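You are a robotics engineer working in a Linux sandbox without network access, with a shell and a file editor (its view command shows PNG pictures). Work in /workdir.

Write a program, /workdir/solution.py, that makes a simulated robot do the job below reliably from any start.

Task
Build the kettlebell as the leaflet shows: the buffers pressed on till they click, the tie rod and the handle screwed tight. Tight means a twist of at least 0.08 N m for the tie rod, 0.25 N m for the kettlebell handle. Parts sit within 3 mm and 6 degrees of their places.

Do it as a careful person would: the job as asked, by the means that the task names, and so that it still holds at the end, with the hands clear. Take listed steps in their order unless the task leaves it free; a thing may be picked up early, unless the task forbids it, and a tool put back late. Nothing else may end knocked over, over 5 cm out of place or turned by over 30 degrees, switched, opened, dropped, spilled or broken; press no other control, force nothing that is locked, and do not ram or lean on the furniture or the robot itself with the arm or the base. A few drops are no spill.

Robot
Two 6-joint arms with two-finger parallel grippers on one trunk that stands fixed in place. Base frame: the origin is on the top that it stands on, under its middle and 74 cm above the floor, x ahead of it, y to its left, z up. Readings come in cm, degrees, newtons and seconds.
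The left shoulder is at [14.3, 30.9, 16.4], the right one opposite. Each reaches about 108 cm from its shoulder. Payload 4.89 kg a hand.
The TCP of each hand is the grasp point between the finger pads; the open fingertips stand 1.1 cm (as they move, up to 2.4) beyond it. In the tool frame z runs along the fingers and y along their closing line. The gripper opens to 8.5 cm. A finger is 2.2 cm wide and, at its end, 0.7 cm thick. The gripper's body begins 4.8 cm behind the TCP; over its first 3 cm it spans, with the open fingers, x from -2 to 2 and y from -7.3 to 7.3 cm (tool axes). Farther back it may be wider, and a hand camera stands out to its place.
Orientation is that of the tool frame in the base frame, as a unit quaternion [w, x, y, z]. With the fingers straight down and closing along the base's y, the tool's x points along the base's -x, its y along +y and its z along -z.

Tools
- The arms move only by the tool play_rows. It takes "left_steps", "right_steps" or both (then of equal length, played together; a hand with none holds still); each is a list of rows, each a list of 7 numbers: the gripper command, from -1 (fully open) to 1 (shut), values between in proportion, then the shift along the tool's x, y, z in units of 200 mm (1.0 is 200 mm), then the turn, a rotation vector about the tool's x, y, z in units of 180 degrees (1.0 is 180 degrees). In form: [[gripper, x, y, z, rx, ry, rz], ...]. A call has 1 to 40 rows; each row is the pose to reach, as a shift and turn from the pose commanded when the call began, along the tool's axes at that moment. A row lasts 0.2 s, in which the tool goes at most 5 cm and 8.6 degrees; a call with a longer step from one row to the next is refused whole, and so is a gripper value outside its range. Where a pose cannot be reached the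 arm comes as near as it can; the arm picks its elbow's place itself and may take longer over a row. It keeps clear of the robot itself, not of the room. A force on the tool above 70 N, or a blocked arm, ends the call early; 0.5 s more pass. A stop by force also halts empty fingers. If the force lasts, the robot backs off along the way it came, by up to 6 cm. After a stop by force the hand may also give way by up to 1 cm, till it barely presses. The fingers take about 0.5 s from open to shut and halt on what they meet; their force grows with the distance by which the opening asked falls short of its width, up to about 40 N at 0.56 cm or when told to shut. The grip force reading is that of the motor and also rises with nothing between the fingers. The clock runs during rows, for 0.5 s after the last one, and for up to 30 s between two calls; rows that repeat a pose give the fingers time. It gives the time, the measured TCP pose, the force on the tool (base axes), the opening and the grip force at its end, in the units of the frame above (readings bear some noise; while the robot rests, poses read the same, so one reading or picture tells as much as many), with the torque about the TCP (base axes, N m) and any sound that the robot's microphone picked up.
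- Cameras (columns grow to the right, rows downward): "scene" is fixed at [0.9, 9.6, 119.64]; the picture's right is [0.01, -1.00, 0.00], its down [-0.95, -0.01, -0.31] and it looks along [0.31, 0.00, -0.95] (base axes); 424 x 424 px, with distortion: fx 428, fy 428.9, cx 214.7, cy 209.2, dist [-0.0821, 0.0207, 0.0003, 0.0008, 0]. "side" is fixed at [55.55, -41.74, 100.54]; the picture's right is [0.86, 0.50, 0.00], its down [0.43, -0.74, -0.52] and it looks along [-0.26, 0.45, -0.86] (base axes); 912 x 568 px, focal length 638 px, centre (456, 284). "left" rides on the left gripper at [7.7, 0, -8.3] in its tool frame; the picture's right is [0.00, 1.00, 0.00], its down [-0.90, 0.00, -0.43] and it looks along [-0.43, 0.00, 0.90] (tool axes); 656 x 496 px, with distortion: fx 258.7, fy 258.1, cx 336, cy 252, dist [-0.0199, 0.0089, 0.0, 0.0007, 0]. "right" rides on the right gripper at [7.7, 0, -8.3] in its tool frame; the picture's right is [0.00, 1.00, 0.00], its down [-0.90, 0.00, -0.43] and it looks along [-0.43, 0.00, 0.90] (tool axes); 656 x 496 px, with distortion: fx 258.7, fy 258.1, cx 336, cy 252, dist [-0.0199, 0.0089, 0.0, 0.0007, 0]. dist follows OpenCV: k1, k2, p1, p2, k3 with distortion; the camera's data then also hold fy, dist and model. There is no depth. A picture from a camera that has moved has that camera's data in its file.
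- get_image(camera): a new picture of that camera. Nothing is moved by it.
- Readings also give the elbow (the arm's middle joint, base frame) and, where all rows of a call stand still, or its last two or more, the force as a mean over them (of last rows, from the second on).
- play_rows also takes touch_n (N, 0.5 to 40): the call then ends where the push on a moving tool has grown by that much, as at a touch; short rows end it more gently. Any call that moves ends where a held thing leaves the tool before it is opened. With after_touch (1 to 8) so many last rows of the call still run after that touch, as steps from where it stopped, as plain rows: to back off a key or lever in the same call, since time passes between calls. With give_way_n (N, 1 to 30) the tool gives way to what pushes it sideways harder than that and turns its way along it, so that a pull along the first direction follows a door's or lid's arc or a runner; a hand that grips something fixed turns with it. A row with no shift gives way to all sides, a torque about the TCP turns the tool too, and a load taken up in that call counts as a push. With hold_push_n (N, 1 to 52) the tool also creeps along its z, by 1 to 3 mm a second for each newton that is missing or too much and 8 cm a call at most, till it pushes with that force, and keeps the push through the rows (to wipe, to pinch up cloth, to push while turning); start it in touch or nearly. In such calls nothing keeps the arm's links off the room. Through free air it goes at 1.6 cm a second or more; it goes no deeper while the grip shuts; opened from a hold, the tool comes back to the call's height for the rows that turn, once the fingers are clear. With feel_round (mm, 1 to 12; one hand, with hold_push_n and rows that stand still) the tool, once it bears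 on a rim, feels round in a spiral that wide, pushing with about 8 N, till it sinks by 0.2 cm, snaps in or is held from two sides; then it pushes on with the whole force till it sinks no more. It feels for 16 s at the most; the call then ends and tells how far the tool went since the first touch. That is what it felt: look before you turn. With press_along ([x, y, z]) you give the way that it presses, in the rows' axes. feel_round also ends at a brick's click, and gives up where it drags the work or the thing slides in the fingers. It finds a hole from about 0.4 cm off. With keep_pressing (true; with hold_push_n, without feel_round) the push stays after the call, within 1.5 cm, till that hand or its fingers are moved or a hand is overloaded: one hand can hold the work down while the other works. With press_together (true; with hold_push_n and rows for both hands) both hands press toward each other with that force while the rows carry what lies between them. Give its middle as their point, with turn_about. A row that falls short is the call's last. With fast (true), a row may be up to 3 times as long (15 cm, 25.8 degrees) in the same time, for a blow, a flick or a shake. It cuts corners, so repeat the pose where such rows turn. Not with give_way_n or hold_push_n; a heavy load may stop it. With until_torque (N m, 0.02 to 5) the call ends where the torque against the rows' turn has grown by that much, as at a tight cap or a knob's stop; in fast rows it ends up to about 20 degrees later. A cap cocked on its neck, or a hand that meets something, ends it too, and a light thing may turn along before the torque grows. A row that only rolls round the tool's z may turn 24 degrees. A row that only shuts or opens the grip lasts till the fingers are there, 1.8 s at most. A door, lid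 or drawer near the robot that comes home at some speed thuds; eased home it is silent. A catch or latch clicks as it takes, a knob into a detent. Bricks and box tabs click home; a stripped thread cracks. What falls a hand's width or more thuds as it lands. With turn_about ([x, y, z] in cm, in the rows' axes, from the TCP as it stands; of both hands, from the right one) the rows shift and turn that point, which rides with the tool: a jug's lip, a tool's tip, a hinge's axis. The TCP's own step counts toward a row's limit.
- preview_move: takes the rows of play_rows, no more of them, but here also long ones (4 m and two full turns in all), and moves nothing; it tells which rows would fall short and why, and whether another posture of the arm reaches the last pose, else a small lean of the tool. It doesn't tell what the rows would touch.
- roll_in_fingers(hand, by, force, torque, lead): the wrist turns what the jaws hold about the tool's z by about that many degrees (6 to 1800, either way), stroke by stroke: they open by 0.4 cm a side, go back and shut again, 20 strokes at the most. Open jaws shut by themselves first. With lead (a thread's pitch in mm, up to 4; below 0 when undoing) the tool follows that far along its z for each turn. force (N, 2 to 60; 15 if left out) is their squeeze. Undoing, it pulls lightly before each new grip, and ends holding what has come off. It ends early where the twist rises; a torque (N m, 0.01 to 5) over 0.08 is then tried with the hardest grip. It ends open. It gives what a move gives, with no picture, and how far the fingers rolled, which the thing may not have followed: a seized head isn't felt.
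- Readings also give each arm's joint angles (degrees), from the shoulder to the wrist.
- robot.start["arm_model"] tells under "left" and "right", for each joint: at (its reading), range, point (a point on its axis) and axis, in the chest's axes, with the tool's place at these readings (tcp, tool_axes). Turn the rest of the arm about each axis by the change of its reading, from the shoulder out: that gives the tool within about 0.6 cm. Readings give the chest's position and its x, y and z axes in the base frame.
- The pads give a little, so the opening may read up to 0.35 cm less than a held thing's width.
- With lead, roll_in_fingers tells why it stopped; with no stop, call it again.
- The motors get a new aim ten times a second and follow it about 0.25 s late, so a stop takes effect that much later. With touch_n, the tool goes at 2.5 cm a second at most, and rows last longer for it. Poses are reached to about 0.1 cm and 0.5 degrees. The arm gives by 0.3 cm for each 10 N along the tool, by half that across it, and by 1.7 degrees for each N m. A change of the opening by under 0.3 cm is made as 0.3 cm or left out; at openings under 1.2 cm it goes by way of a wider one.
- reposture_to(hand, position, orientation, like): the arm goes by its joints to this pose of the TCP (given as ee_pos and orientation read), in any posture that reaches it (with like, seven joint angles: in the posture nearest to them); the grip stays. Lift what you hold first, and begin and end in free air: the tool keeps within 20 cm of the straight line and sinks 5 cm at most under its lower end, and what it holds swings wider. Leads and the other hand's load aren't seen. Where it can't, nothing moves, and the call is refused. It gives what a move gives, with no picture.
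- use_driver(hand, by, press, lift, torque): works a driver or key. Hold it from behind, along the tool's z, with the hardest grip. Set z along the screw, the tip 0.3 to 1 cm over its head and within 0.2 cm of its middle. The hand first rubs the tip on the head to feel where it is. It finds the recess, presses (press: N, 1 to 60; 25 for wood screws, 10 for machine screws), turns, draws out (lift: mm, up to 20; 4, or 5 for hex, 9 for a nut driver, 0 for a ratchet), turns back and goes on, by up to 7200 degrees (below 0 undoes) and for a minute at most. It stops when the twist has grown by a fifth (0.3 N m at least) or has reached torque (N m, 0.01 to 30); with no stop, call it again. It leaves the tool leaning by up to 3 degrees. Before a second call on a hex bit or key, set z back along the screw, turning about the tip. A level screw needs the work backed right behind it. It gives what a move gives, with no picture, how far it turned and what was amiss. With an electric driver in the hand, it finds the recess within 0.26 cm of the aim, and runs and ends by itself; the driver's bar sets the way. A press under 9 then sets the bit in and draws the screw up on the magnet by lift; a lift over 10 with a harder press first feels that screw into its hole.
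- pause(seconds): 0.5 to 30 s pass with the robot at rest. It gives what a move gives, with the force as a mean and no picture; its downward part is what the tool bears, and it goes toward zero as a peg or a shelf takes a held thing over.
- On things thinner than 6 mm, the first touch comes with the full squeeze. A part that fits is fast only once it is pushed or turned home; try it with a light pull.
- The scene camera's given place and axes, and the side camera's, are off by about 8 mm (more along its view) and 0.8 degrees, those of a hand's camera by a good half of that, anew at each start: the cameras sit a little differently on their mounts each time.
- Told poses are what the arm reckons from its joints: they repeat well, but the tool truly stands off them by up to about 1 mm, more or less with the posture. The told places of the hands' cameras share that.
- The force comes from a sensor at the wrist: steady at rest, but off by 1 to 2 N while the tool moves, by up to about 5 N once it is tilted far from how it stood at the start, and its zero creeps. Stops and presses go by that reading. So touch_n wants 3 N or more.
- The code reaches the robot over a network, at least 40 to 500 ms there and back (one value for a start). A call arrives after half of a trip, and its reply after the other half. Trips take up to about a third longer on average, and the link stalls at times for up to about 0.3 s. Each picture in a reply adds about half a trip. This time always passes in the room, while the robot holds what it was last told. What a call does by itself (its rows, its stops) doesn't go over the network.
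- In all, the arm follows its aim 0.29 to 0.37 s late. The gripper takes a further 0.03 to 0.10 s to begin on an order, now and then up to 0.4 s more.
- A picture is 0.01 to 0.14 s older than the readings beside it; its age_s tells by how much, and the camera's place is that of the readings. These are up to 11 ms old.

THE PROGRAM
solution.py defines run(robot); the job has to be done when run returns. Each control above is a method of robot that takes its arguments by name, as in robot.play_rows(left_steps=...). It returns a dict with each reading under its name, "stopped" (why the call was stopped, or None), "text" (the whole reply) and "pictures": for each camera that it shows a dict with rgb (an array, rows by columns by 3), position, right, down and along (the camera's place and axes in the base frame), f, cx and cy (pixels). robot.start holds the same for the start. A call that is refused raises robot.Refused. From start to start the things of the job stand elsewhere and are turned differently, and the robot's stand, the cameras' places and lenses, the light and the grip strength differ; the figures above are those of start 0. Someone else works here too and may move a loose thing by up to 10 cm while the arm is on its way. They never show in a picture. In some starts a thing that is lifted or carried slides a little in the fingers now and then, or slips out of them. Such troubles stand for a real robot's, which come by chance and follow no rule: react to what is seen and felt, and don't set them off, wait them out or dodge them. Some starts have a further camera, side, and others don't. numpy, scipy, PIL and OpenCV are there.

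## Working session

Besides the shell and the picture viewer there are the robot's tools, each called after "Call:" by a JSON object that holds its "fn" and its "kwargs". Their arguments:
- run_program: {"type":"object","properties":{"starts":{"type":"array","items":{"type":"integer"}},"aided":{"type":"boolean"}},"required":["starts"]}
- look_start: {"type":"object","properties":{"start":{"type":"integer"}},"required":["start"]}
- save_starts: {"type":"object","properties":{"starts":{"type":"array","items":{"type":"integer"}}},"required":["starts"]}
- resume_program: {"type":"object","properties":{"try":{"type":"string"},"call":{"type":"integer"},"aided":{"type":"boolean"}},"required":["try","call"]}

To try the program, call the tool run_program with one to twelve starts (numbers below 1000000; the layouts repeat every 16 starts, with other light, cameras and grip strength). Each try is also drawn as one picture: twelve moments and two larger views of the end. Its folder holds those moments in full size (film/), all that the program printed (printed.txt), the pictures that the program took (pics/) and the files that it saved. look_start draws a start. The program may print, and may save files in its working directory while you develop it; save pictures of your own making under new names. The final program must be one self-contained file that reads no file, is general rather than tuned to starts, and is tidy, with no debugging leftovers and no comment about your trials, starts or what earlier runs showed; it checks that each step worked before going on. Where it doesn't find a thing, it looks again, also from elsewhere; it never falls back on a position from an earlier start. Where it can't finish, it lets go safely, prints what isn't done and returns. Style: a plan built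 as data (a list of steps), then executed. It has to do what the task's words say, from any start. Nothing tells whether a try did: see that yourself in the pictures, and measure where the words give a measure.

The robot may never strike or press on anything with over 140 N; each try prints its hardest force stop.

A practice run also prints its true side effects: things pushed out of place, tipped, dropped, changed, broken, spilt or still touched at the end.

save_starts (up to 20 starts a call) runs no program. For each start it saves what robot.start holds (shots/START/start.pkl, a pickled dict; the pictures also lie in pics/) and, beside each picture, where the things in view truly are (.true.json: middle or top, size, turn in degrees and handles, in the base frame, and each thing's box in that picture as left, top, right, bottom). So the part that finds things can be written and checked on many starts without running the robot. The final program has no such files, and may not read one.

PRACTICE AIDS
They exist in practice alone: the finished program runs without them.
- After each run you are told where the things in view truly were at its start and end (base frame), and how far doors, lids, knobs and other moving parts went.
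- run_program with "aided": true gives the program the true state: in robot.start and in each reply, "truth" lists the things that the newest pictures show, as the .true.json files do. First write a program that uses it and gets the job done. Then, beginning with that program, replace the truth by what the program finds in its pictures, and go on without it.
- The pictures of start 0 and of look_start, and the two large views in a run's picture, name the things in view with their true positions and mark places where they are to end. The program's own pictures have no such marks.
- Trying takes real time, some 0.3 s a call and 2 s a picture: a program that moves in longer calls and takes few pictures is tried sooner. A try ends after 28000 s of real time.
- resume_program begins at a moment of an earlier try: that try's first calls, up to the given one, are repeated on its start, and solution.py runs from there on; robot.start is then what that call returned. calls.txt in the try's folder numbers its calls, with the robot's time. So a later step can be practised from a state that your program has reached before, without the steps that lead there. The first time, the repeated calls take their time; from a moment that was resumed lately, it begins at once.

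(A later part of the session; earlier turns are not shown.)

```bash
cd /workdir && grep -vE "adjust|LOOK|search |scan|looks_at|missing|= \[v|NoWay" runs/042_start69/log.txt | sed -n '/injected drop/,$p' | grep -E "take |#.*(touch_n|w[0-5]\.)|Setback|aloft|measure_grip|  shell<|put_down" | grep -v "[0-9][0-9]r  " | cut -c1-175 | head -90
```

```text
      #48 t981 L 8r  [38.83 19.3  40.1 ] y-110.6 l0.1 w1.48 F[-0.3 -0.2  0.6] T[ 0.01 -0.03 -0.01]  
      #54 t992 L 7r  [33.   -3.19 28.  ] y-159.9 l0.3 w1.48 F[-0.1  0.2 -0.2] T[-0.03  0.01  0.01]  
      #56 t995 L 7r  [13.17  2.71 40.07] y-175.2 l0.2 w1.48 F[ 1.4  0.3 -0.3] T[-0.04  0.2   0.01]  
      #60 t1001 L 7r  [33.02 -1.82 28.  ] y160.1 l0.2 w1.48 F[-0.1 -0.3  0.6] T[0.03 0.   0.  ]  
      aloft shell [34.  -2.5 13.9]l2:0.74 [33.9 -3.  12.1]l1:0.33 [34.4 -2.1 10.5]l0:0.30 [35.2 -5.5  4.6]l1:0.28
  #62 t1003 L 4r  [34.45 -2.44 30.75] y180.0 l1.9 w1.48 F[-0.6  0.8 -0.5] T[-0.13 -0.07  0.  ]  
  > take left shell<[33.81 -2.51  8.85] yaw -0.0 lean 1.7> rank 0 False
      =  shell<[33.85 -2.5   8.85] yaw -0.0 lean 1.7> (0.1s)
    #67 t1012 L 7r {'touch_n': 5} [34.2  -2.4  19.74] y180.0 l1.9 w6.4 F[0.5 0.5 0.6] T[-0.09  0.1   0.01]  
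    #69 t1014 L 2r  [34.12 -2.45 19.84] y179.9 l1.7 w4.08 F[-1.3  0.   3.5] T[-0.15  0.05  0.  ]  
    ! Setback the part slipped out of the fingers
  ! Setback the part slipped out of the fingers
  #71 t1017 L 2r  [34.22 -2.49 21.21] y179.9 l1.7 w1.48 F[ 0.5  0.8 -0.2] T[-0.12  0.09  0.  ]  
  #72 t1018 L 5r  [34.45 -2.44 29.2 ] y179.9 l1.7 w1.48 F[-0.1  0.4 -0.2] T[-0.07  0.01  0.  ]  
      #74 t1022 L 4r  [32.32 -3.15 28.03] y-160.0 l0.2 w1.48 F[-0.3  1.1  0.4] T[-0.15 -0.02  0.  ]  
      #76 t1024 L 7r  [13.22  2.7  40.06] y-174.7 l0.1 w1.48 F[0.5 0.2 0.2] T[-0.03  0.08  0.  ]  
      #80 t1031 L 7r  [32.33 -1.83 27.98] y160.1 l0.2 w1.48 F[-0.2 -0.3  0.7] T[ 0.03 -0.02  0.01]  
      #82 t1034 L 7r  [33.   -3.17 27.99] y-160.0 l0.2 w1.48 F[ 0.5  0.4 -0.1] T[-0.07  0.08  0.  ]  
      #84 t1036 L 7r  [13.22  2.75 40.06] y-175.2 l0.0 w1.48 F[0.1 0.  0.3] T[-0.01  0.02  0.  ]  
      #88 t1042 L 7r  [33.04 -1.82 27.99] y160.0 l0.3 w1.48 F[-0.4  0.6  0.1] T[-0.1  -0.04  0.01]  
      aloft shell [34.5 -2.9 13.8]l1:0.67 [34.6 -3.  12.1]l1:0.30 [32.3 -0.1  7. ]l1:0.28 [38.3 -4.   6.6]l1:0.27
  #90 t1045 L 7r  [38.78 19.33 40.05] y-172.0 l0.1 w1.48 F[-0.1  0.5 -0.4] T[-0.08 -0.02  0.  ]  
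  > take right shell<[34.43 -2.84  8.77] yaw 0.0 lean 1.2> rank 0 False
      =  shell<[34.4  -2.87  8.77] yaw 0.0 lean 1.2> (0.1s)
    #96 t1056 R 7r {'touch_n': 5} [34.55 -3.03 19.64] y45.0 l1.0 w6.44 F[ 0.3 -0.1  0. ] T[0.03 0.05 0.  ]  
    #98 t1058 R 2r  [34.64 -3.01 19.94] y44.9 l1.1 w0.0 F[ 1.4 -1.8  7.3] T[-0.01 -0.05 -0.01]  
    ! Setback the fingers missed the shell
  ! Setback the fingers missed the shell
      #102 t1067 L 8r  [32.59 -3.62 27.96] y-160.2 l0.2 w1.48 F[ 1.1  0.6 -0.3] T[-0.1   0.17  0.02]  
      #104 t1070 L 8r  [38.86 19.32 40.05] y-130.5 l0.1 w1.48 F[ 0.5 -0.7  0.1] T[0.09 0.08 0.  ]  
      #110 t1080 L 8r  [33.   -3.17 28.03] y-160.1 l0.3 w1.48 F[0.5 1.4 0.6] T[-0.2   0.08  0.01]  
      #112 t1083 L 8r  [38.88 19.3  40.07] y-131.0 l0.1 w1.48 F[ 0.6 -0.4 -0.2] T[0.05 0.09 0.01]  
      aloft shell [34.3 -2.6 13.8]l0:0.60 [34.5 -3.  11.2]l3:0.32 [37.8 -2.4  6.8]l2:0.33 [31.3 -1.5  7.7]l1:0.28
  #118 t1093 L 7r  [34.4  -2.56 30.63] y-164.9 l0.4 w1.48 F[ 0.4  0.9 -0.1] T[-0.13  0.07  0.01]  
  > take left shell<[34.29 -2.68  8.78] yaw -0.0 lean 0.5> rank 0 False
      =  shell<[34.34 -2.7   8.78] yaw -0.0 lean 0.5> (0.1s)
    #123 t1101 L 7r {'touch_n': 5} [34.43 -2.65 19.66] y-164.9 l0.4 w6.37 F[ 0.7  0.8 -0.1] T[-0.11  0.1   0.01]  
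    #125 t1103 L 2r  [34.43 -2.6  19.93] y-164.8 l0.4 w0.0 F[0.1 0.1 5.9] T[0.04 0.04 0.  ]  
    ! Setback the fingers missed the shell
  ! Setback the fingers missed the shell
      aloft shell [34.4 -2.6 13.8]l1:0.63 [33.9 -2.5 11.4]l1:0.33 [31.4 -1.5  8. ]l1:0.26 [38.  -2.   6.1]l0:0.31
  > take right shell<[34.28 -2.65  8.78] yaw -0.0 lean 1.1> rank 0 False
      =  shell<[34.25 -2.66  8.78] yaw -0.0 lean 1.1> (0.1s)
    #148 t1138 R 7r {'touch_n': 5} [34.49 -2.65 19.98] y74.9 l0.8 w6.44 F[-0.4 -0.9  1.2] T[ 0.13 -0.13  0.  ] stopped in row 7 (right hand): the force on the tool changed by 
    ! Setback the fingers met something at the shell
  ! Setback the fingers met something at the shell
      aloft shell [34.4 -2.6 13.8]l1:0.62 [34.3 -2.  11.9]l1:0.27 [32.9 -5.   8.3]l1:0.28
  > take right shell<[34.28 -2.65  8.78] yaw -0.0 lean 1.0> rank 0 False
      =  shell<[34.24 -2.72  8.78] yaw -0.0 lean 1.0> (0.1s)
    #171 t1174 R 7r {'touch_n': 5} [34.42 -2.66 19.65] y15.1 l0.8 w6.44 F[ 0.6 -0.3  0.6] T[0.04 0.09 0.  ]  
    #173 t1176 R 2r  [34.45 -2.65 19.97] y15.1 l0.6 w0.0 F[ 0.2 -0.1  6.8] T[ 0.06  0.04 -0.02]  
    ! Setback the fingers missed the shell
  ! Setback the fingers missed the shell
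      aloft shell [34.5 -2.9 12.8]l0:0.33 [34.1 -2.6 13.8]l4:0.65 [34.5 -1.9 10.4]l1:0.29
  > take left shell<[34.43 -2.54  8.77] yaw -0.0 lean 3.8> rank 0 False
      =  shell<[34.43 -2.54  8.77] yaw -0.0 lean 3.8> (0.1s)
    #199 t1217 L 7r {'touch_n': 5} [33.72 -2.52 19.58] y165.1 l3.7 w6.44 F[-0.5  0.   0.3] T[ 0.   -0.05  0.02]  
    #201 t1219 L 2r  [33.69 -2.63 19.88] y165.1 l3.7 w0.0 F[-0.6 -1.1  6.4] T[-0.04  0.17  0.02]  
    ! Setback the fingers missed the shell
  ! Setback the fingers missed the shell
      aloft shell [34.6 -2.4 13.8]l2:0.67 [34.4 -3.1 12.1]l1:0.30 [34.8 -5.5  4.8]l2:0.32 [37.9 -2.5  8.9]l0:0.26
  > take right shell<[34.77 -2.48  8.78] yaw 0.0 lean 2.1> rank 0 False
      =  shell<[34.73 -2.47  8.78] yaw 0.0 lean 2.1> (0.1s)
    #227 t1260 R 7r {'touch_n': 5} [34.38 -2.33 19.63] y-15.1 l1.9 w6.44 F[ 0.5 -0.3 -0.1] T[0.03 0.09 0.02]  
    #229 t1262 R 2r  [34.42 -2.32 19.94] y-15.1 l1.8 w0.0 F[ 0.4 -0.3  7.4] T[0.15 0.11 0.  ]  
    ! Setback the fingers missed the shell
  ! Setback the fingers missed the shell
      aloft shell [34.6 -2.9 13.8]l3:0.68 [34.8 -3.4 11.9]l2:0.29 [31.9 -2.6  8.8]l1:0.31
  > take left shell<[34.71 -2.72  8.78] yaw -0.0 lean 2.6> rank 0 False
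      =  shell<[34.75 -2.75  8.78] yaw -0.0 lean 2.6> (0.1s)
    #253 t1301 L 7r {'touch_n': 5} [34.45 -3.18 19.61] y-135.0 l2.8 w6.4 F[0.2 0.2 0.8] T[-0.03  0.04  0.01]  
    #255 t1302 L 2r  [34.33 -3.18 19.92] y-135.0 l2.4 w0.0 F[-3.4  0.5  7.1] T[0.02 0.13 0.03]  
    ! Setback the fingers missed the shell
  ! Setback the fingers missed the shell
      aloft shell [34.5 -2.5 13.2]l1:0.36 [34.4 -3.1 11.1]l1:0.27 [34.3 -1.5 10.2]l1:0.26 [35.3  0.2  4.6]l2:0.32
      aloft shell [35.2 -6.7  9.2]l94:0.68 [38.9 -2.   9.1]l95:0.66 [35.2  1.8  9.8]l86:0.58 [37.4 -1.5 13.1]l91:0.39 [34.3 -0.3 12.5]l62:0.38 [32.2 -4.7 12.1]l60:0.38 [36.2  
  > take left shell<[34.34 -2.52  8.83] yaw 99.5 lean 29.4> rank 0 False
      =  shell<[34.38 -2.5   8.83] yaw 99.5 lean 29.4> (0.1s)
    #280 t1362 L 8r {'touch_n': 5} [39.64 -1.63 18.31] y-170.2 l29.4 w6.44 F[0.2 0.2 0.1] T[-0.05  0.06  0.03]  
    #282 t1364 L 2r  [39.65 -1.63 18.33] y-170.2 l29.3 w4.35 F[0.2 0.7 0.4] T[-0.09  0.03  0.06]  
  > measure_grip left [v81]
    =  shell<[-0.01  0.04 10.88] yaw -89.8 lean 179.6> (0.1s)
  #288 t1376 L 3r  [34.73 -2.47 30.6 ] y178.2 l0.5 w4.31 F[-0.5  0.6 -4.9] T[-0.11 -0.01  0.  ]  
#289 t1381 L 6r {'touch_n': 8} [34.72 -2.5  21.02] y178.2 l0.5 w4.31 F[ 0.7  0.7 -3.1] T[-0.11  0.14  0.01]  
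> measure_grip left [v82]
  =  shell<[ 1.15  0.11 10.89] yaw -89.8 lean 172.9> (0.1s)
#291 t1382 L 3r  [34.97 -2.58 20.48] y178.1 l7.2 w4.31 F[ 0.1  0.5 -4.6] T[-0.09  0.01  0.03]  
#292 t1386 L 14r {'touch_n': 10} [34.99 -2.56 18.04] y178.1 l7.0 w4.31 F[ 0.3  0.7 -3.6] T[-0.1  -0.04  0.02]  
#293 t1387 L 2r  [34.99 -2.56 18.03] y178.1 l7.0 w4.31 F[ 0.5  0.6 -3.4] T[-0.1  -0.03  0.02]  
#294 t1389 L 6r {'touch_n': 4} [35.08 -2.53 17.44] y178.1 l7.0 w4.31 F[ 2.5  0.3 -2.6] T[ 0.02  0.12 -0.01] stopped in row 6 (left hand): the force on the tool changed by as m
```

```bash
cd /workdir && cat mk.sh && wc -l src/*.py && cat src/p4.py
```

```text
#!/bin/bash
cd /workdir
cat src/p1.py src/p2.py src/p3.py src/p4.py "$@" > solution.py
python3 -c "import ast;ast.parse(open('solution.py').read())"
  269 src/p1.py
  504 src/p2.py
  291 src/p3.py
  928 src/p4.py
 1992 total


# ---------------------------------------------------------------- the job

@dataclass(frozen=True)
class Manner:
    """How a kind of part is handled; heights are those of the fingertips on the upright part."""
    count: int
    tip: float       # the height at which it is held
    width: float     # between the fingers
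    play: float      # they open by this much more to take it,
    release: float   # and by this much more to leave it in the assembly
    seat: float      # the height of its foot in the assembly
    entry: float     # from this far over its seat on, it may touch
    hover: float     # it is held this far over its seat, and this far aside, to look at the seat
    aside: float
    across: tuple = ()   # the heights at which it is taken across when it lies
    faces: tuple = ()    # the heights of pairs of faces by which it can be taken when it lies


MANNERS = {
    SHELL: Manner(1, 8.7, 4.39, 2.0, 1.6, 5.9, 3.6, 13.8, 9),
    CARRIER: Manner(1, 3.3, 2.6, 2.4, 1.4, 2.4, 2.2, 9.0, 8),
    HANDLE: Manner(1, 8.2, 2.55, 2.2, 2.4, 15.75, 1.5, 4.0, 0, faces=((-0.05, 3.0), (8.47, 11.03))),
    ROD: Manner(1, 11.0, 1.47, 2.5, 1.0, 2.1, 6.0, 13.0, 8, across=(10.5, 7.5, 4.5)),
    BUFFER: Manner(6, 0.27, 2.3, 2.2, 1.1, 9.3, 0.7, 5.5, 0, across=(0.7,), faces=((0, 1.14),)),
    WEIGHT: Manner(6, 5.4, 3.38, 2.2, 0.6, 2.4, 8.0, 10.6, 2, across=(4.8, 5.9, 1.0), faces=((0, 7.42),)),
}
TOPS = {CARRIER: joined(TUBE_TOP, *(moved(HOLE, seat) for seat in SEATS)), WEIGHT: WEIGHT_TOP,
        BUFFER: BUFFER_TOP, ROD: joined(ROD_TIP, barrel(0.75, 9, 12.3, 8)), SHELL: SHELL.outline}
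TABLE = np.array([[-6, -60], [62, 68]])
CARRY_HEIGHT, BAR_OPENING = 11.0, 5.0
BLOCK = beads(*(((x, y, 1), (x, y, 4.2), 1.1) for x in (-1.3, 0, 1.3) for y in (-1.3, 0, 1.3)))
BUFFER_PUSH, ROD_TWIST, HANDLE_TWIST = 52, 0.14, 0.42
PITCH, LEAST_TURN = 0.15, 600
NEAR_BY = np.vstack([0 * Z, heading(np.array([0, 120, 240, 60, 180, 300])),
                     1.9 * heading(np.array([30, 150, 270, 90, 210, 330]))])
ATTEMPTS = 16

SURVEY = {"right": ((36, -8, 0), (36, -38, 0), (28, -22, 90), (18, -14, 0), (15, -4, -90), (18, 16, 60),
                    (28, 22, 120)),
          "left": ((36, 40, 0), (34, 38, 70), (32, 24, -90), (22, -4, 20), (32, 32, 140))}
SECOND_LOOKS = ((34, -14), (16, 36), (42, 46), (14, -28), (10, 12), (44, -42), (44, 14))
GAUGING = ((120, 4, 21), (60, 6, 30), (0, 3, 21), (-60, 9, 24), (-100, 4, 21), (-30, -4, 28))


def lowest_corner(R, width):
    """The height of the fingertips' lowest corner over the TCP."""
    return min((R @ [x, 0, fingertip(width)])[2] for x in (-1.1, 1.1))


def pinch(width, yaw, tilt=0):
    """A tool pose whose pads are on the z axis and reach down to the origin."""
    R = downward(0 * Z, yaw, tilt).R
    pad = R @ [-0.5 * np.clip(tilt / 30, -1, 1), 0, fingertip(width) - 0.7]
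    return Pose((-pad[0], -pad[1], -lowest_corner(R, width)), R)


def top_grip(kind, yaw, tilt=0):
    """The tool's pose on an upright part, in the part's frame."""
    return pinch(MANNERS[kind].width, yaw, tilt).raised(MANNERS[kind].tip)


@dataclass
class Grip:
    """The tool's pose in a loose part's frame; the straighter it is, the lower its rank."""
    thing: Thing
    pose: Pose
    width: float
    rank: int

    @property
    def tool(self):
        return self.thing.pose @ self.pose

    def opening(self, snug):
        return min(self.width + MANNERS[self.thing.kind].play / (1 + snug), FULL_OPENING)


def grips_on(thing):
    kind, axis, tilts = thing.kind, thing.pose.R[:, 2], range(-45, 46, 15)
    manner = MANNERS[kind]
    if abs(axis[2]) > 0.7:
        footing = Pose() if axis[2] > 0 else kind.flip
        yaws = range(0, 360, 180 if kind is HANDLE else 15)
        poses = (footing @ top_grip(kind, yaw, tilt) for yaw in yaws for tilt in tilts)
        return [Grip(thing, pose, manner.width, round(180 - pose.lean)) for pose in poses]
    side, grips = unit(np.cross(Z, axis)), []
    holds = [(z, manner.width, 0) for z in manner.across]
    holds += [(np.mean(faces), np.ptp(faces), 90) for faces in manner.faces]
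    for (z, width, yaw), half, tilt in itertools.product(holds, (0, 180), tilts):
        frame = Pose(thing.pose @ (z * Z), np.transpose([axis, side, np.cross(axis, side)]))
        reach = min(1.4, frame.p[2] - 0.3)
        pose = thing.pose.inverse() @ frame @ pinch(width, yaw + half, tilt).raised(-reach)
        rank = 150 + 10 * z + abs(tilt) if yaw else 180 - pose.lean + 100 * (z != manner.across[0])
        grips.append(Grip(thing, pose, width, round(rank)))
    return grips


def ready(thing):
    """Whether a held part can go on to the assembly as it is held."""
    tool = thing.pose.inverse()
    if thing.kind is HANDLE:
        return tool.lean > 150 or tool.p[2] < 5
    if thing.kind is ROD:
        return tool.lean > 115 and tool.p[2] > 10
    return tool.lean > 172


def approach(pose, rise=CARRY_HEIGHT):
    """Tool poses on the way along its own axis, from this much higher to the pose."""
    way = unit(pose.R[:, 2] - Z * max(0, pose.R[2, 2] + 0.7) * 2)
    return [pose.shifted(share * way * rise / way[2]) for share in (1, 0.6, 0.3, 0)]


def gaze(point, yaw, tilt, roll, distance):
    """A tool pose from which the camera has a point in the clear part of its picture."""
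    R = downward(point, yaw, tilt).R @ about(2, roll)
    return Pose(point - R @ [7.7 - 0.14 * distance, 0, distance - 8.3], R)


class Job:
    def __init__(self, robot):
        self.robot, self.arms = robot, Arms(robot)
        self.mover = Mover(self.arms, self.obstacles)
        self.mounts, self.gauged = {}, set()
        self.slants = itertools.cycle((0, 15, -15))   # each survey looks from other sides than the last
        self.base = self.block = None
        self.loose, self.held, self.built = [], {}, []
        self.phantoms = []   # places where things were not as they had seemed
        self.misses = []     # tool poses at which a grip failed
        self.drops = []      # places where a part left the fingers
        self.caution = 0.08  # how much surer than other finds a weight has to be that lies far from these
        self.screwed = {ROD: 0, HANDLE: 0}   # how far they have been turned

    # ------------------------------------------------------------ what is known

    def count(self, kind):
        return sum(part.kind is kind for part in self.built)

    def filled(self, kind, seat):
        return any(part.kind is kind and length((part.pose.p - seat)[:2]) < 1 for part in self.built)

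    def over_base(self, thing):
        return length((thing.middle - self.base.p)[:2]) < BASE.radius

    def missing(self, kind):
        known = (*self.loose, *self.held.values(), *self.built)
        return MANNERS[kind].count - sum(thing.kind is kind for thing in known)

    def lost(self):
        return [kind for kind in MANNERS if self.missing(kind)]

    def obstacles(self, ignore=()):
        groups = [thing.balls for thing in self.loose if thing not in ignore]
        if self.base and BASE not in ignore:
            groups.append(placed(np.vstack([BASE.body, *(part.balls for part in self.built)]), self.base))
        if self.block and ROD not in ignore:
            groups.append(placed(BLOCK, self.block))
        return np.vstack([NO_BALLS, *groups])

    def assembly(self):
        """The base with what has been built into it, as a kind of its own."""
        if self.count(SHELL):
            lift = MANNERS[SHELL].seat * Z
            return replace(SHELL, core=SHELL.core + lift, outline=moved(SHELL.outline, lift))
        if not self.count(CARRIER):
            return BASE
        tops = [moved(top, seat + MANNERS[kind].seat * Z) for seat in SEATS
                for kind, top in [(BUFFER, BUFFER_TOP) if self.filled(BUFFER, seat) else
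                                  (WEIGHT, WEIGHT_TOP) if self.filled(WEIGHT, seat) else (CARRIER, HOLE)]]
        return replace(BASE, rests=((Pose(), 360),), core=girdle(7.3, 6, 0, 8)[:, :3],
                       outline=joined(BOWL, moved(TUBE_TOP, MANNERS[CARRIER].seat * Z), *tops))

    def on_assembly(self, view):
        """A view without what the assembly's own weights, the held part and loose parts hide."""
        weights = [placed(part.balls[:-1], self.base) for part in self.built if part.kind is WEIGHT]
        load = placed(self.mover.load[view.hand], view.tools[view.hand])
        return view.behind(np.vstack([load, self.obstacles([BASE]), *weights]))

    def hold(self, hand, thing):
        self.held[hand], self.mover.load[hand] = thing, thing.balls

    def unhold(self, hand):
        self.mover.load[hand] = NO_BALLS
        return self.held.pop(hand)

    def tool_for(self, hand, pose):
        """The tool's pose that gives the held part this pose."""
        return pose @ self.held[hand].pose.inverse()

    def height(self, hand, seat):
        """How far the held part stands over its seat."""
        return (self.arms.pose(hand) @ self.held[hand].pose).p[2] - seat.p[2]

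    # ------------------------------------------------------------ looking

    def look(self, hand):
        arms, picture = self.arms, self.robot.get_image(camera=hand)["pictures"][hand]
        tools = {each: arms.pose(each) for each in HANDS}
        axes = Rotation.from_matrix(np.transpose([picture[axis] for axis in ("right", "down", "along")]))
        self.mounts.setdefault(hand, tools[hand].inverse() @ Pose(picture["position"], axes.as_matrix()))
        robot = [self.mover.balls(each, arms.joints(each), max(arms.opening(each), 0.1))[0] for each in HANDS]
        return View(picture, hand, tools, self.mounts).behind(np.vstack([MAST, *robot]))

    def looks(self, hand, poses):
        """Pictures from those of the poses that the hand can get to."""
        return [self.look(hand) for pose in poses if self.mover.enter([Way(hand, [pose], 0, None)])]

    def looks_at(self, point, height=28):
        """Pictures of a place from up to three sides."""
        views = []
        for side in (-120, 0, 120):
            way = self.mover.enter(
                self.mover.way(hand, [downward((*(point[:2] + shift * heading(yaw)[:2]), height), yaw)],
                               cost=abs(shift) / 3)
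                for hand in HANDS if hand not in self.held
                for yaw in range(side - 40, side + 41, 20) for shift in (2, -8, -16))
            if way:
                views.append(self.look(way.hand))
        return views

    def find_base(self, views, low, high):
        found = search(views, self.assembly(), low, high, 3)
        self.base, _ = max([(self.base, 0.3), *found], key=lambda each: each[1])

    def gauge(self, hand, views):
        """Finds the base in a camera's pictures, and from closer ones how that camera truly sits."""
        mount, side = self.mounts.get(hand), 1 if hand == "right" else -1
        places = [pose for pose, _ in search(views, BASE, *TABLE, 4)] + [self.base] * bool(self.base)
        fits = [calibrated(views, mount, BASE.outline, pose) for pose in places if views]
        bases = leading(((support(counts), pose) for _, pose, counts in fits if support(counts) > 0.5), 1)
        if not bases:
            raise Setback("the base was not seen")
        self.base = bases[0]
        views = self.looks(hand, [downward(self.base.p + ahead * heading(side * yaw) + z * Z, side * yaw)
                                  for yaw, ahead, z in GAUGING])
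        mount, base, counts = calibrated(views, mount, BASE.outline, self.base)
        if len(views) < 4 or np.any(counts[:, 1] <= 0.65 * counts[:, 0]):
            raise Setback(f"the {hand} camera could not be gauged")
        self.mounts[hand], self.base = mount, base
        self.gauged.add(hand)

    def has_room(self, thing):
        """Whether a thing that was seen can truly be there; behind the robot's columns none counts."""
        cores, aloft, room = thing.balls[None] * [1, 1, 1, 0], thing.middle[2] > 4, self.mover.room
        parts = self.obstacles([BASE, ROD] if thing.kind is ROD else [BASE])
        assembly = self.obstacles([ROD, *self.loose]) * [1, 1, 1, 0.5 if aloft else 1]
        if thing.kind is SHELL and thing.pose.lean < 25 and thing.pose.p[2] > 5:
            assembly = NO_BALLS   # it is hollow, and may perch there
        robot = np.vstack([balls + [-behind, 0, 0, 0.8 * thing.balls[:, 3].min()]
                           for balls in self.mover.fixed.values() for behind in (0, 6)])
        return (ball_gaps(cores, np.vstack([parts, assembly, robot]))[0] > 0 and room.gaps(cores).min() > 0
                and room.on_bench(thing.middle) and (aloft or not self.over_base(thing)))

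    def accept(self, views, kind, found, least):
        """Takes the surest of these finds for the missing parts of a kind."""
        def doubt(pose):
            middle = pose @ kind.middle
            failures = sum(length(middle - place) < 1.5 for place in self.phantoms)
            stray = all(length((middle - place)[:2]) > 15 for place in self.drops)
            return 0.1 * failures + self.caution * (stray and kind.shines(pose) and middle[2] < 2)

        scored = [(sure - doubt(pose), pose) for pose, sure in found]
        for pose in leading((each for each in scored if each[0] > least), None):
            if self.missing(kind) and self.has_room(Thing(kind, pose)):
                self.loose.append(Thing(kind, pose))
                ends_swapped(views, self.loose[-1])
                if kind is ROD and pose.lean < 10 and pose.p[2] < 1:
                    self.block = pose

    def scan(self, views, low=TABLE[0], high=TABLE[1], rests=slice(None)):
        """Finds missing parts on the table, between two corners."""
        for kind in self.lost():
            clear = [view.behind(self.obstacles([ROD])) for view in views]
            self.accept(clear, kind, search(clear, kind, low, high, 2 * self.missing(kind) + 3, rests), 0.41)

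    def claim_seats(self, views):
        """Counts a missing part as built in where it has fallen right into its seat."""
        kind = next((kind for kind in TOPS if self.count(kind) < MANNERS[kind].count), BUFFER)
        for place in () if kind is BUFFER else SEATS if kind is WEIGHT else [0 * Z]:
            seat = Pose(place + MANNERS[kind].seat * Z)
            if self.missing(kind) and not self.filled(kind, place):
                if fit(views, TOPS[kind], self.base @ seat, (0.1, 0.1, 0, 0, 0, 0), (2, 1.5))[1] > 0.5:
                    self.built.append(Thing(kind, seat))

    def scan_aloft(self, views, low, high):
        """Finds missing parts that have fallen on the assembly or on other things."""
        clear = [view.behind(self.obstacles([ROD]) * [1, 1, 1, 0.8]) for view in views]
        self.claim_seats(views)
< truncated lines 301-641 >
...      holes = joined(*(moved(HOLE, seat) for seat in SEATS if not self.filled(WEIGHT, seat)), TUBE_TOP)
        self.insert(WEIGHT, SEATS[k] + lift, (60 * k, 60 * k + 180), 6, 0.45, moved(holes, lift))

    def insert_rod(self):
        tube = moved(TUBE_TOP, MANNERS[CARRIER].seat * Z)
        self.insert(ROD, MANNERS[ROD].seat * Z, range(0, 360, 30), 5, 0.5, tube)

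    def probe(self, hand, seats, high, low, force):
        """Lowers the held part from one height to another over these seats in turn, till it gets
        down without a touch; returns that seat."""
        arms = self.arms
        for seat in seats:
            above, below = (self.tool_for(hand, seat.raised(height)) for height in (high, low))
            arms.line(hand, above, step=0.4, free=False)
            if not arms.line(hand, below, step=0.2, touch_n=force, free=False):
                return seat
        arms.line(hand, above, step=0.4, free=False)
        raise Setback(f"the {self.held[hand].kind.name} does not go into its seat")

    def close_shell(self):
        """Held, the shell can wedge in the base. So it is left to sink home once its lip is in."""
        arms, manner, hole = self.arms, MANNERS[SHELL], Pose(9.85 * Z)
        if self.count(SHELL):
            return
        hand, seat = self.bring(SHELL, manner.seat * Z, range(0, 360, 30))
        arms.move(hand, self.tool_for(hand, seat.raised(manner.entry + 0.6)), step=2, touch_n=8)
        self.measure_grip(hand, [self.look(hand)])
        seat = self.probe(hand, [seat.shifted(0.12 * each) for each in NEAR_BY], manner.entry, 1.2, 10)
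        swung = [seat @ hole @ Pose(0 * Z, turn(0.5 * each)) @ hole.inverse() for each in NEAR_BY]
        self.probe(hand, swung, 1.2, 0.33, 4)
        self.let_go(hand, manner.seat * Z)
        arms.rise(hand, 5)
        seen, sure = fit([self.look(hand)], SHELL.outline, seat.raised(0.2), (0.1, 0.1, 0.3, 1, 1, 0))
        if sure < 0.4 or (seen @ hole).p[2] - (seat @ hole).p[2] > 0.27:
            self.built.pop()
            self.loose.append(Thing(SHELL, seen))
            raise Setback("the shell is not down on the base")

    def push_on(self, buffer):
        """Pushes on a buffer with shut fingers, harder and harder till it clicks."""
        arms, place = self.arms, self.base @ buffer.pose.p + (1.2 + fingertip(0)) * Z
        tops = [downward(place, self.base.yaw + yaw) for yaw in range(0, 360, 30)]
        way = self.mover.enter(self.mover.way(hand, [top.raised(6), top], 0.1, [BASE])
                               for hand in HANDS for top in tops)
        if way is None:
            raise NoWay("a buffer is out of reach")
        hand, (above, top) = way.hand, way.poses
        arms.jaws(hand, 0)
        arms.move(hand, top.raised(1.5))
        arms.line(hand, top.raised(-0.5), step=0.2, touch_n=4, free=False)
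        start, resting, clicks = arms.aim[hand], arms.force(hand)[2], arms.clicks
        for depth in np.arange(0.7, 3.6, 0.3):
            if arms.clicks > clicks or arms.force(hand)[2] - resting > BUFFER_PUSH:
                break
            arms.line(hand, start.raised(-depth), step=0.3, free=False)
        arms.move(hand, above, step=2.5)

    def press_buffer(self, k):
        pin = moved(WEIGHT_TOP, SEATS[k] + MANNERS[WEIGHT].seat * Z)
        self.insert(BUFFER, SEATS[k] + MANNERS[BUFFER].seat * Z, (60 * k, 60 * k + 180), 4, 0.42, pin)
        newest_first = [part for part in self.built[::-1] if part.kind is BUFFER]
        for buffer in newest_first:
            if self.arms.clicks <= k:
                self.push_on(buffer)
        if self.arms.clicks <= k:
            self.built.remove(newest_first[0])
            raise Setback("the buffer did not click", self.base.p)

    def screw_rod(self):
        arms, rod = self.arms, self.built[-1]
        opening = MANNERS[ROD].width + MANNERS[ROD].play

        def way_to(hand, yaw):
            tool = self.base @ rod.pose @ top_grip(ROD, yaw)
            way = self.mover.way(hand, [tool.raised(7), tool], opening, [BASE])
            return way and replace(way, merit=way.merit - abs(joints_for(hand, tool)[5]) / 60)

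        way = self.mover.enter(way_to(hand, yaw) for hand in HANDS for yaw in range(0, 360, 30))
        if way is None:
            raise NoWay("the tie rod is out of reach")
        hand = way.hand
        arms.jaws(hand, opening)
        arms.move(hand, way.poses[1], step=2, touch_n=5)
        for _ in range(6):
            angle, tight = arms.roll(hand, by=1080, force=15, torque=ROD_TWIST, lead=10 * PITCH)
            self.screwed[ROD] += angle
            if tight:
                break
        arms.jaws(hand, opening)
        arms.rise(hand, 7)
        self.check_screwed(ROD, tight)

    def check_screwed(self, kind, tight):
        if not tight:
            raise Stuck(f"the {kind.name} does not get tight")
        if self.screwed[kind] < LEAST_TURN:
            raise Stuck(f"the {kind.name} jams on its thread")

    def meeting(self, giver, x, y, z, yaw, end):
        """The giver's way to a place where the other hand can take the handle's top bar, or None."""
        mover, boss, bar = self.mover, self.held[giver].pose.inverse(), top_grip(HANDLE, end)
        offer = Pose((x, y, z), about(2, yaw + 180 * (giver == "right")) @ about(0, 45))
        ways = [mover.way(hand, approach(offer @ grip, 7), BAR_OPENING, purpose=grip)
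                for hand, grip in ((giver, boss), (OTHER[giver], bar))]
        if not all(ways):
            return None
        giving, taking = (mover.balls(way.hand, joints_for(way.hand, way.poses[-1]), BAR_OPENING)
                          for way in ways)
        if ball_gaps(giving, taking[0])[0] < 1:
            return None
        return mover.way(giver, [offer @ boss], cost=z / 10 - sum(way.merit for way in ways), purpose=ways)

    def hand_over(self, giver):
        """Passes the handle, held by its boss, to the other hand, which takes its top bar."""
        arms, mover, taker = self.arms, self.mover, OTHER[giver]
        places = itertools.product((28, 38), range(-30, 31, 12), (14, 24), (-30, 0, 30), (0, 180))
        arms.jaws(taker, BAR_OPENING)
        for way in best_of(self.meeting(giver, *place) for place in places):
            giving, taking = way.purpose
            if mover.enter([way]) and mover.enter([taking], past=True):
                break
        else:
            raise NoWay("the hands cannot meet")
        self.measure_grip(giver, [self.look(giver), self.look(taker)])
        above, *_, at = approach(arms.pose(giver) @ self.held[giver].pose @ taking.purpose, 7)
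        arms.move(taker, above)
        arms.move(taker, at, step=2, touch_n=5)
        arms.jaws(taker, 0)
        if abs(arms.opening(taker) - MANNERS[HANDLE].width) > 0.45:
            raise Setback("the fingers missed the handle's bar")
        arms.jaws(giver, BAR_OPENING)
        self.unhold(giver)
        self.hold(taker, Thing(HANDLE, taking.purpose.inverse()))
        arms.move(giver, giving.poses[0], step=2.5)
        return taker

    def watch(self, hand, point, facing):
        """Pictures of a point under the other hand, from both sides of a direction."""
        mover, views = self.mover, []
        for side in (-1, 1):
            ways = (mover.way(hand, [gaze(point, facing + side * swing, tilt, roll, 25)])
                    for swing in (25, 45) for tilt in (-50, -40) for roll in (0, 90, 180, 270))
            if mover.enter(ways, past=True):
                views.append(self.look(hand))
        if not views:
            raise Setback("the handle cannot be watched")
        return views

    def swing(self, hand, angle, step, **options):
        """Turns the tool about the tie rod, following the thread."""
        start = Pose(self.base.p).inverse() @ self.arms.aim[hand]
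        angles = np.linspace(0, angle, math.ceil(abs(angle) / step) + 1)[1:]
        poses = [upright(self.base.p + PITCH * each / 360 * Z, each) @ start for each in angles]
        return self.arms.play(hand, poses, free=False, **options)

    def begin_stroke(self, hand, grip, yaws, height):
        """Goes over the handle's seat, at one of these yaws; returns that seat and the turn that is free."""
        def stroke(yaw, angle):
            seat = upright(self.base.p + MANNERS[HANDLE].seat * Z, yaw)
            poses = [seat.raised(height), *(seat @ upright(0 * Z, share * angle) for share in (0, 0.5, 1))]
            return self.mover.way(hand, [pose @ grip for pose in poses], BAR_OPENING, [BASE], cost=angle / 10,
                                  purpose=(seat, angle))

        way = self.mover.enter(itertools.starmap(stroke, itertools.product(yaws, (-175, -145, -100, -60))))
        if way is None:
            raise NoWay("the seat of the handle is out of reach")
        return way.purpose

    def start_handle(self):
        arms, manner = self.arms, MANNERS[HANDLE]
        hand = self.fetch(HANDLE)
        if self.held[hand].pose.lean < 150:
            hand = self.hand_over(hand)
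        facing = bearing(self.base.p - SHOULDER * MIRROR[OTHER[hand]])
        yaws = facing + np.array([70, 90, 110, 250, 270, 290])
        seat, angle = self.begin_stroke(hand, self.held[hand].pose.inverse(), yaws, manner.hover)
        self.refind_base(self.on_assembly(self.look(hand)))
        seat = upright(self.base.p + manner.seat * Z, seat.yaw)
        arms.move(hand, self.tool_for(hand, seat.raised(manner.hover)))
        views = self.watch(OTHER[hand], self.base.p + 21 * Z, facing)
        seen, _ = fit(views, self.assembly().outline, self.base, (0.2, 0.2, 0.1, 0, 0, 0))
        self.measure_grip(hand, views, seen.p - self.base.p)
        arms.move(hand, self.tool_for(hand, seat.raised(manner.entry + 0.5)))
        arms.line(hand, self.tool_for(hand, seat), step=0.25, touch_n=5, free=False)
        if self.height(hand, seat) > 0.95:
            self.feel_round(hand, 8)
        if self.height(hand, seat) > 0.95:
            arms.rise(hand, 3)
            raise Setback("the handle does not find the thread")
        self.swing(hand, angle, 6, hold_push_n=5)
        self.let_go(hand, manner.seat * Z, arms.pose(hand).yaw - self.base.yaw)
        arms.rise(hand, 7)

    def twist_handle(self, hand):
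        """One stroke from above the handle; returns whether it has come tight."""
        arms, manner, handle = self.arms, MANNERS[HANDLE], self.built[-1]
        grip, yaw = top_grip(HANDLE, 0).raised(0.3), (self.base @ handle.pose).yaw
        seat, angle = self.begin_stroke(hand, grip, (yaw, yaw + 180), 7)
        arms.move(hand, seat @ grip, step=2, touch_n=8)
        resting = arms.torque(hand)[2]
        arms.jaws(hand, 0)
        if abs(arms.opening(hand) - manner.width) > 0.45:
            raise Setback("the fingers missed the handle's bar")
        stalled = self.swing(hand, angle, 6, until_torque=0.25)
        for _ in range(9 if stalled else 0):
            if arms.torque(hand)[2] - resting > HANDLE_TWIST:
                break
            self.swing(hand, -3, 1.5)
        tight = arms.torque(hand)[2] - resting > HANDLE_TWIST
        self.screwed[HANDLE] += wrap((seat @ grip).yaw - arms.pose(hand).yaw - 90) + 90
        arms.jaws(hand, manner.width + manner.release)
        handle.pose = upright(handle.pose.p, arms.pose(hand).yaw - self.base.yaw)
        arms.rise(hand, 7)
        if stalled and not tight:   # the whole kettlebell may have slid
            self.refind_base(self.on_assembly(self.look(hand)))
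        return tight

    def tighten_handle(self):
        hand = min(HANDS, key=lambda hand: length((self.arms.pose(hand).p - self.base.p)[:2]))
        self.check_screwed(HANDLE, any(self.twist_handle(hand) for _ in range(24)))

    # ------------------------------------------------------------ when things go wrong

    def back_out(self):
        """Brings the hands back into the open; returns where a part was lost, if one was."""
        arms, place = self.arms, None
        for hand in HANDS:
            if hand in self.held and arms.opening(hand) < 0.8:
                self.unhold(hand)
                place = arms.pose(hand).p
                self.drops.append(place)
            if hand not in self.held and arms.grip[hand] == 1:
                arms.jaws(hand, min(arms.opening(hand) + 1.5, FULL_OPENING))
            if self.mover.slack(hand, arms.joints(hand))[0, -2:].min() < 0:
                arms.line(hand, approach(arms.aim[hand], 8)[0], step=2.5)
        return place

    def recover(self, setback, afresh):
        """Clears the hands and, if something is amiss at a place, looks there. The tie rod and
        the handle are hard to put down; they stay in the hand unless they are to be taken afresh."""
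        lost_at = self.back_out()
        place = setback.place if lost_at is None else lost_at
        for hand in HANDS if isinstance(setback, NoWay) else ():
            self.mover.stand_off(hand)
        for hand, thing in list(self.held.items()):
            if afresh or thing.kind not in (ROD, HANDLE):
                self.put_down(hand)
        if place is not None:
            self.look_round(place)

    def attempt(self, action, *arguments):
        setback = None
        for failures in range(ATTEMPTS):
            try:
                if setback:
                    self.recover(setback, afresh=failures % 3 == 0)
                return action(self, *arguments)
            except (Setback, self.robot.Refused) as caught:
                setback = caught if isinstance(caught, Setback) else Setback(caught)
                print("Trying again:", caught)
        raise Stuck(str(setback))

    def withdraw(self):
        """Puts down what is still held, and takes the hands up and away."""
        self.back_out()
        for hand in HANDS:
            if hand in self.held:
                self.put_down(hand)
            here = self.arms.pose(hand)
            if here.p[2] < 40:
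                self.mover.enter([Way(hand, [here.raised(rise)], rise, None) for rise in (12, 6)], past=True)


PLAN = [
    ("find the parts", Job.survey),
    ("put the carrier into the base", Job.insert_carrier),
    *[(f"put weight {k + 1} into the carrier", Job.insert_weight, k) for k in range(6)],
    *[(f"press buffer {k + 1} on its weight", Job.press_buffer, k) for k in range(6)],
    ("stand the tie rod in the carrier", Job.insert_rod),
    ("screw the tie rod tight", Job.screw_rod),
    ("put on the top shell", Job.close_shell),
    ("start the handle on the thread", Job.start_handle),
    ("screw the handle tight", Job.tighten_handle),
    ("take the hands clear", Job.withdraw),
]


def run(robot):
    job, steps = Job(robot), list(PLAN)
    try:
        while steps:
            job.attempt(*steps[0][1:])
            steps.pop(0)
        print("The kettlebell is built.")
    except Stuck as reason:
        print(f"Stopped: {reason}. Not done: " + "; ".join(name for name, *_ in steps))
        with contextlib.suppress(Stuck):
            job.attempt(Job.withdraw)
```

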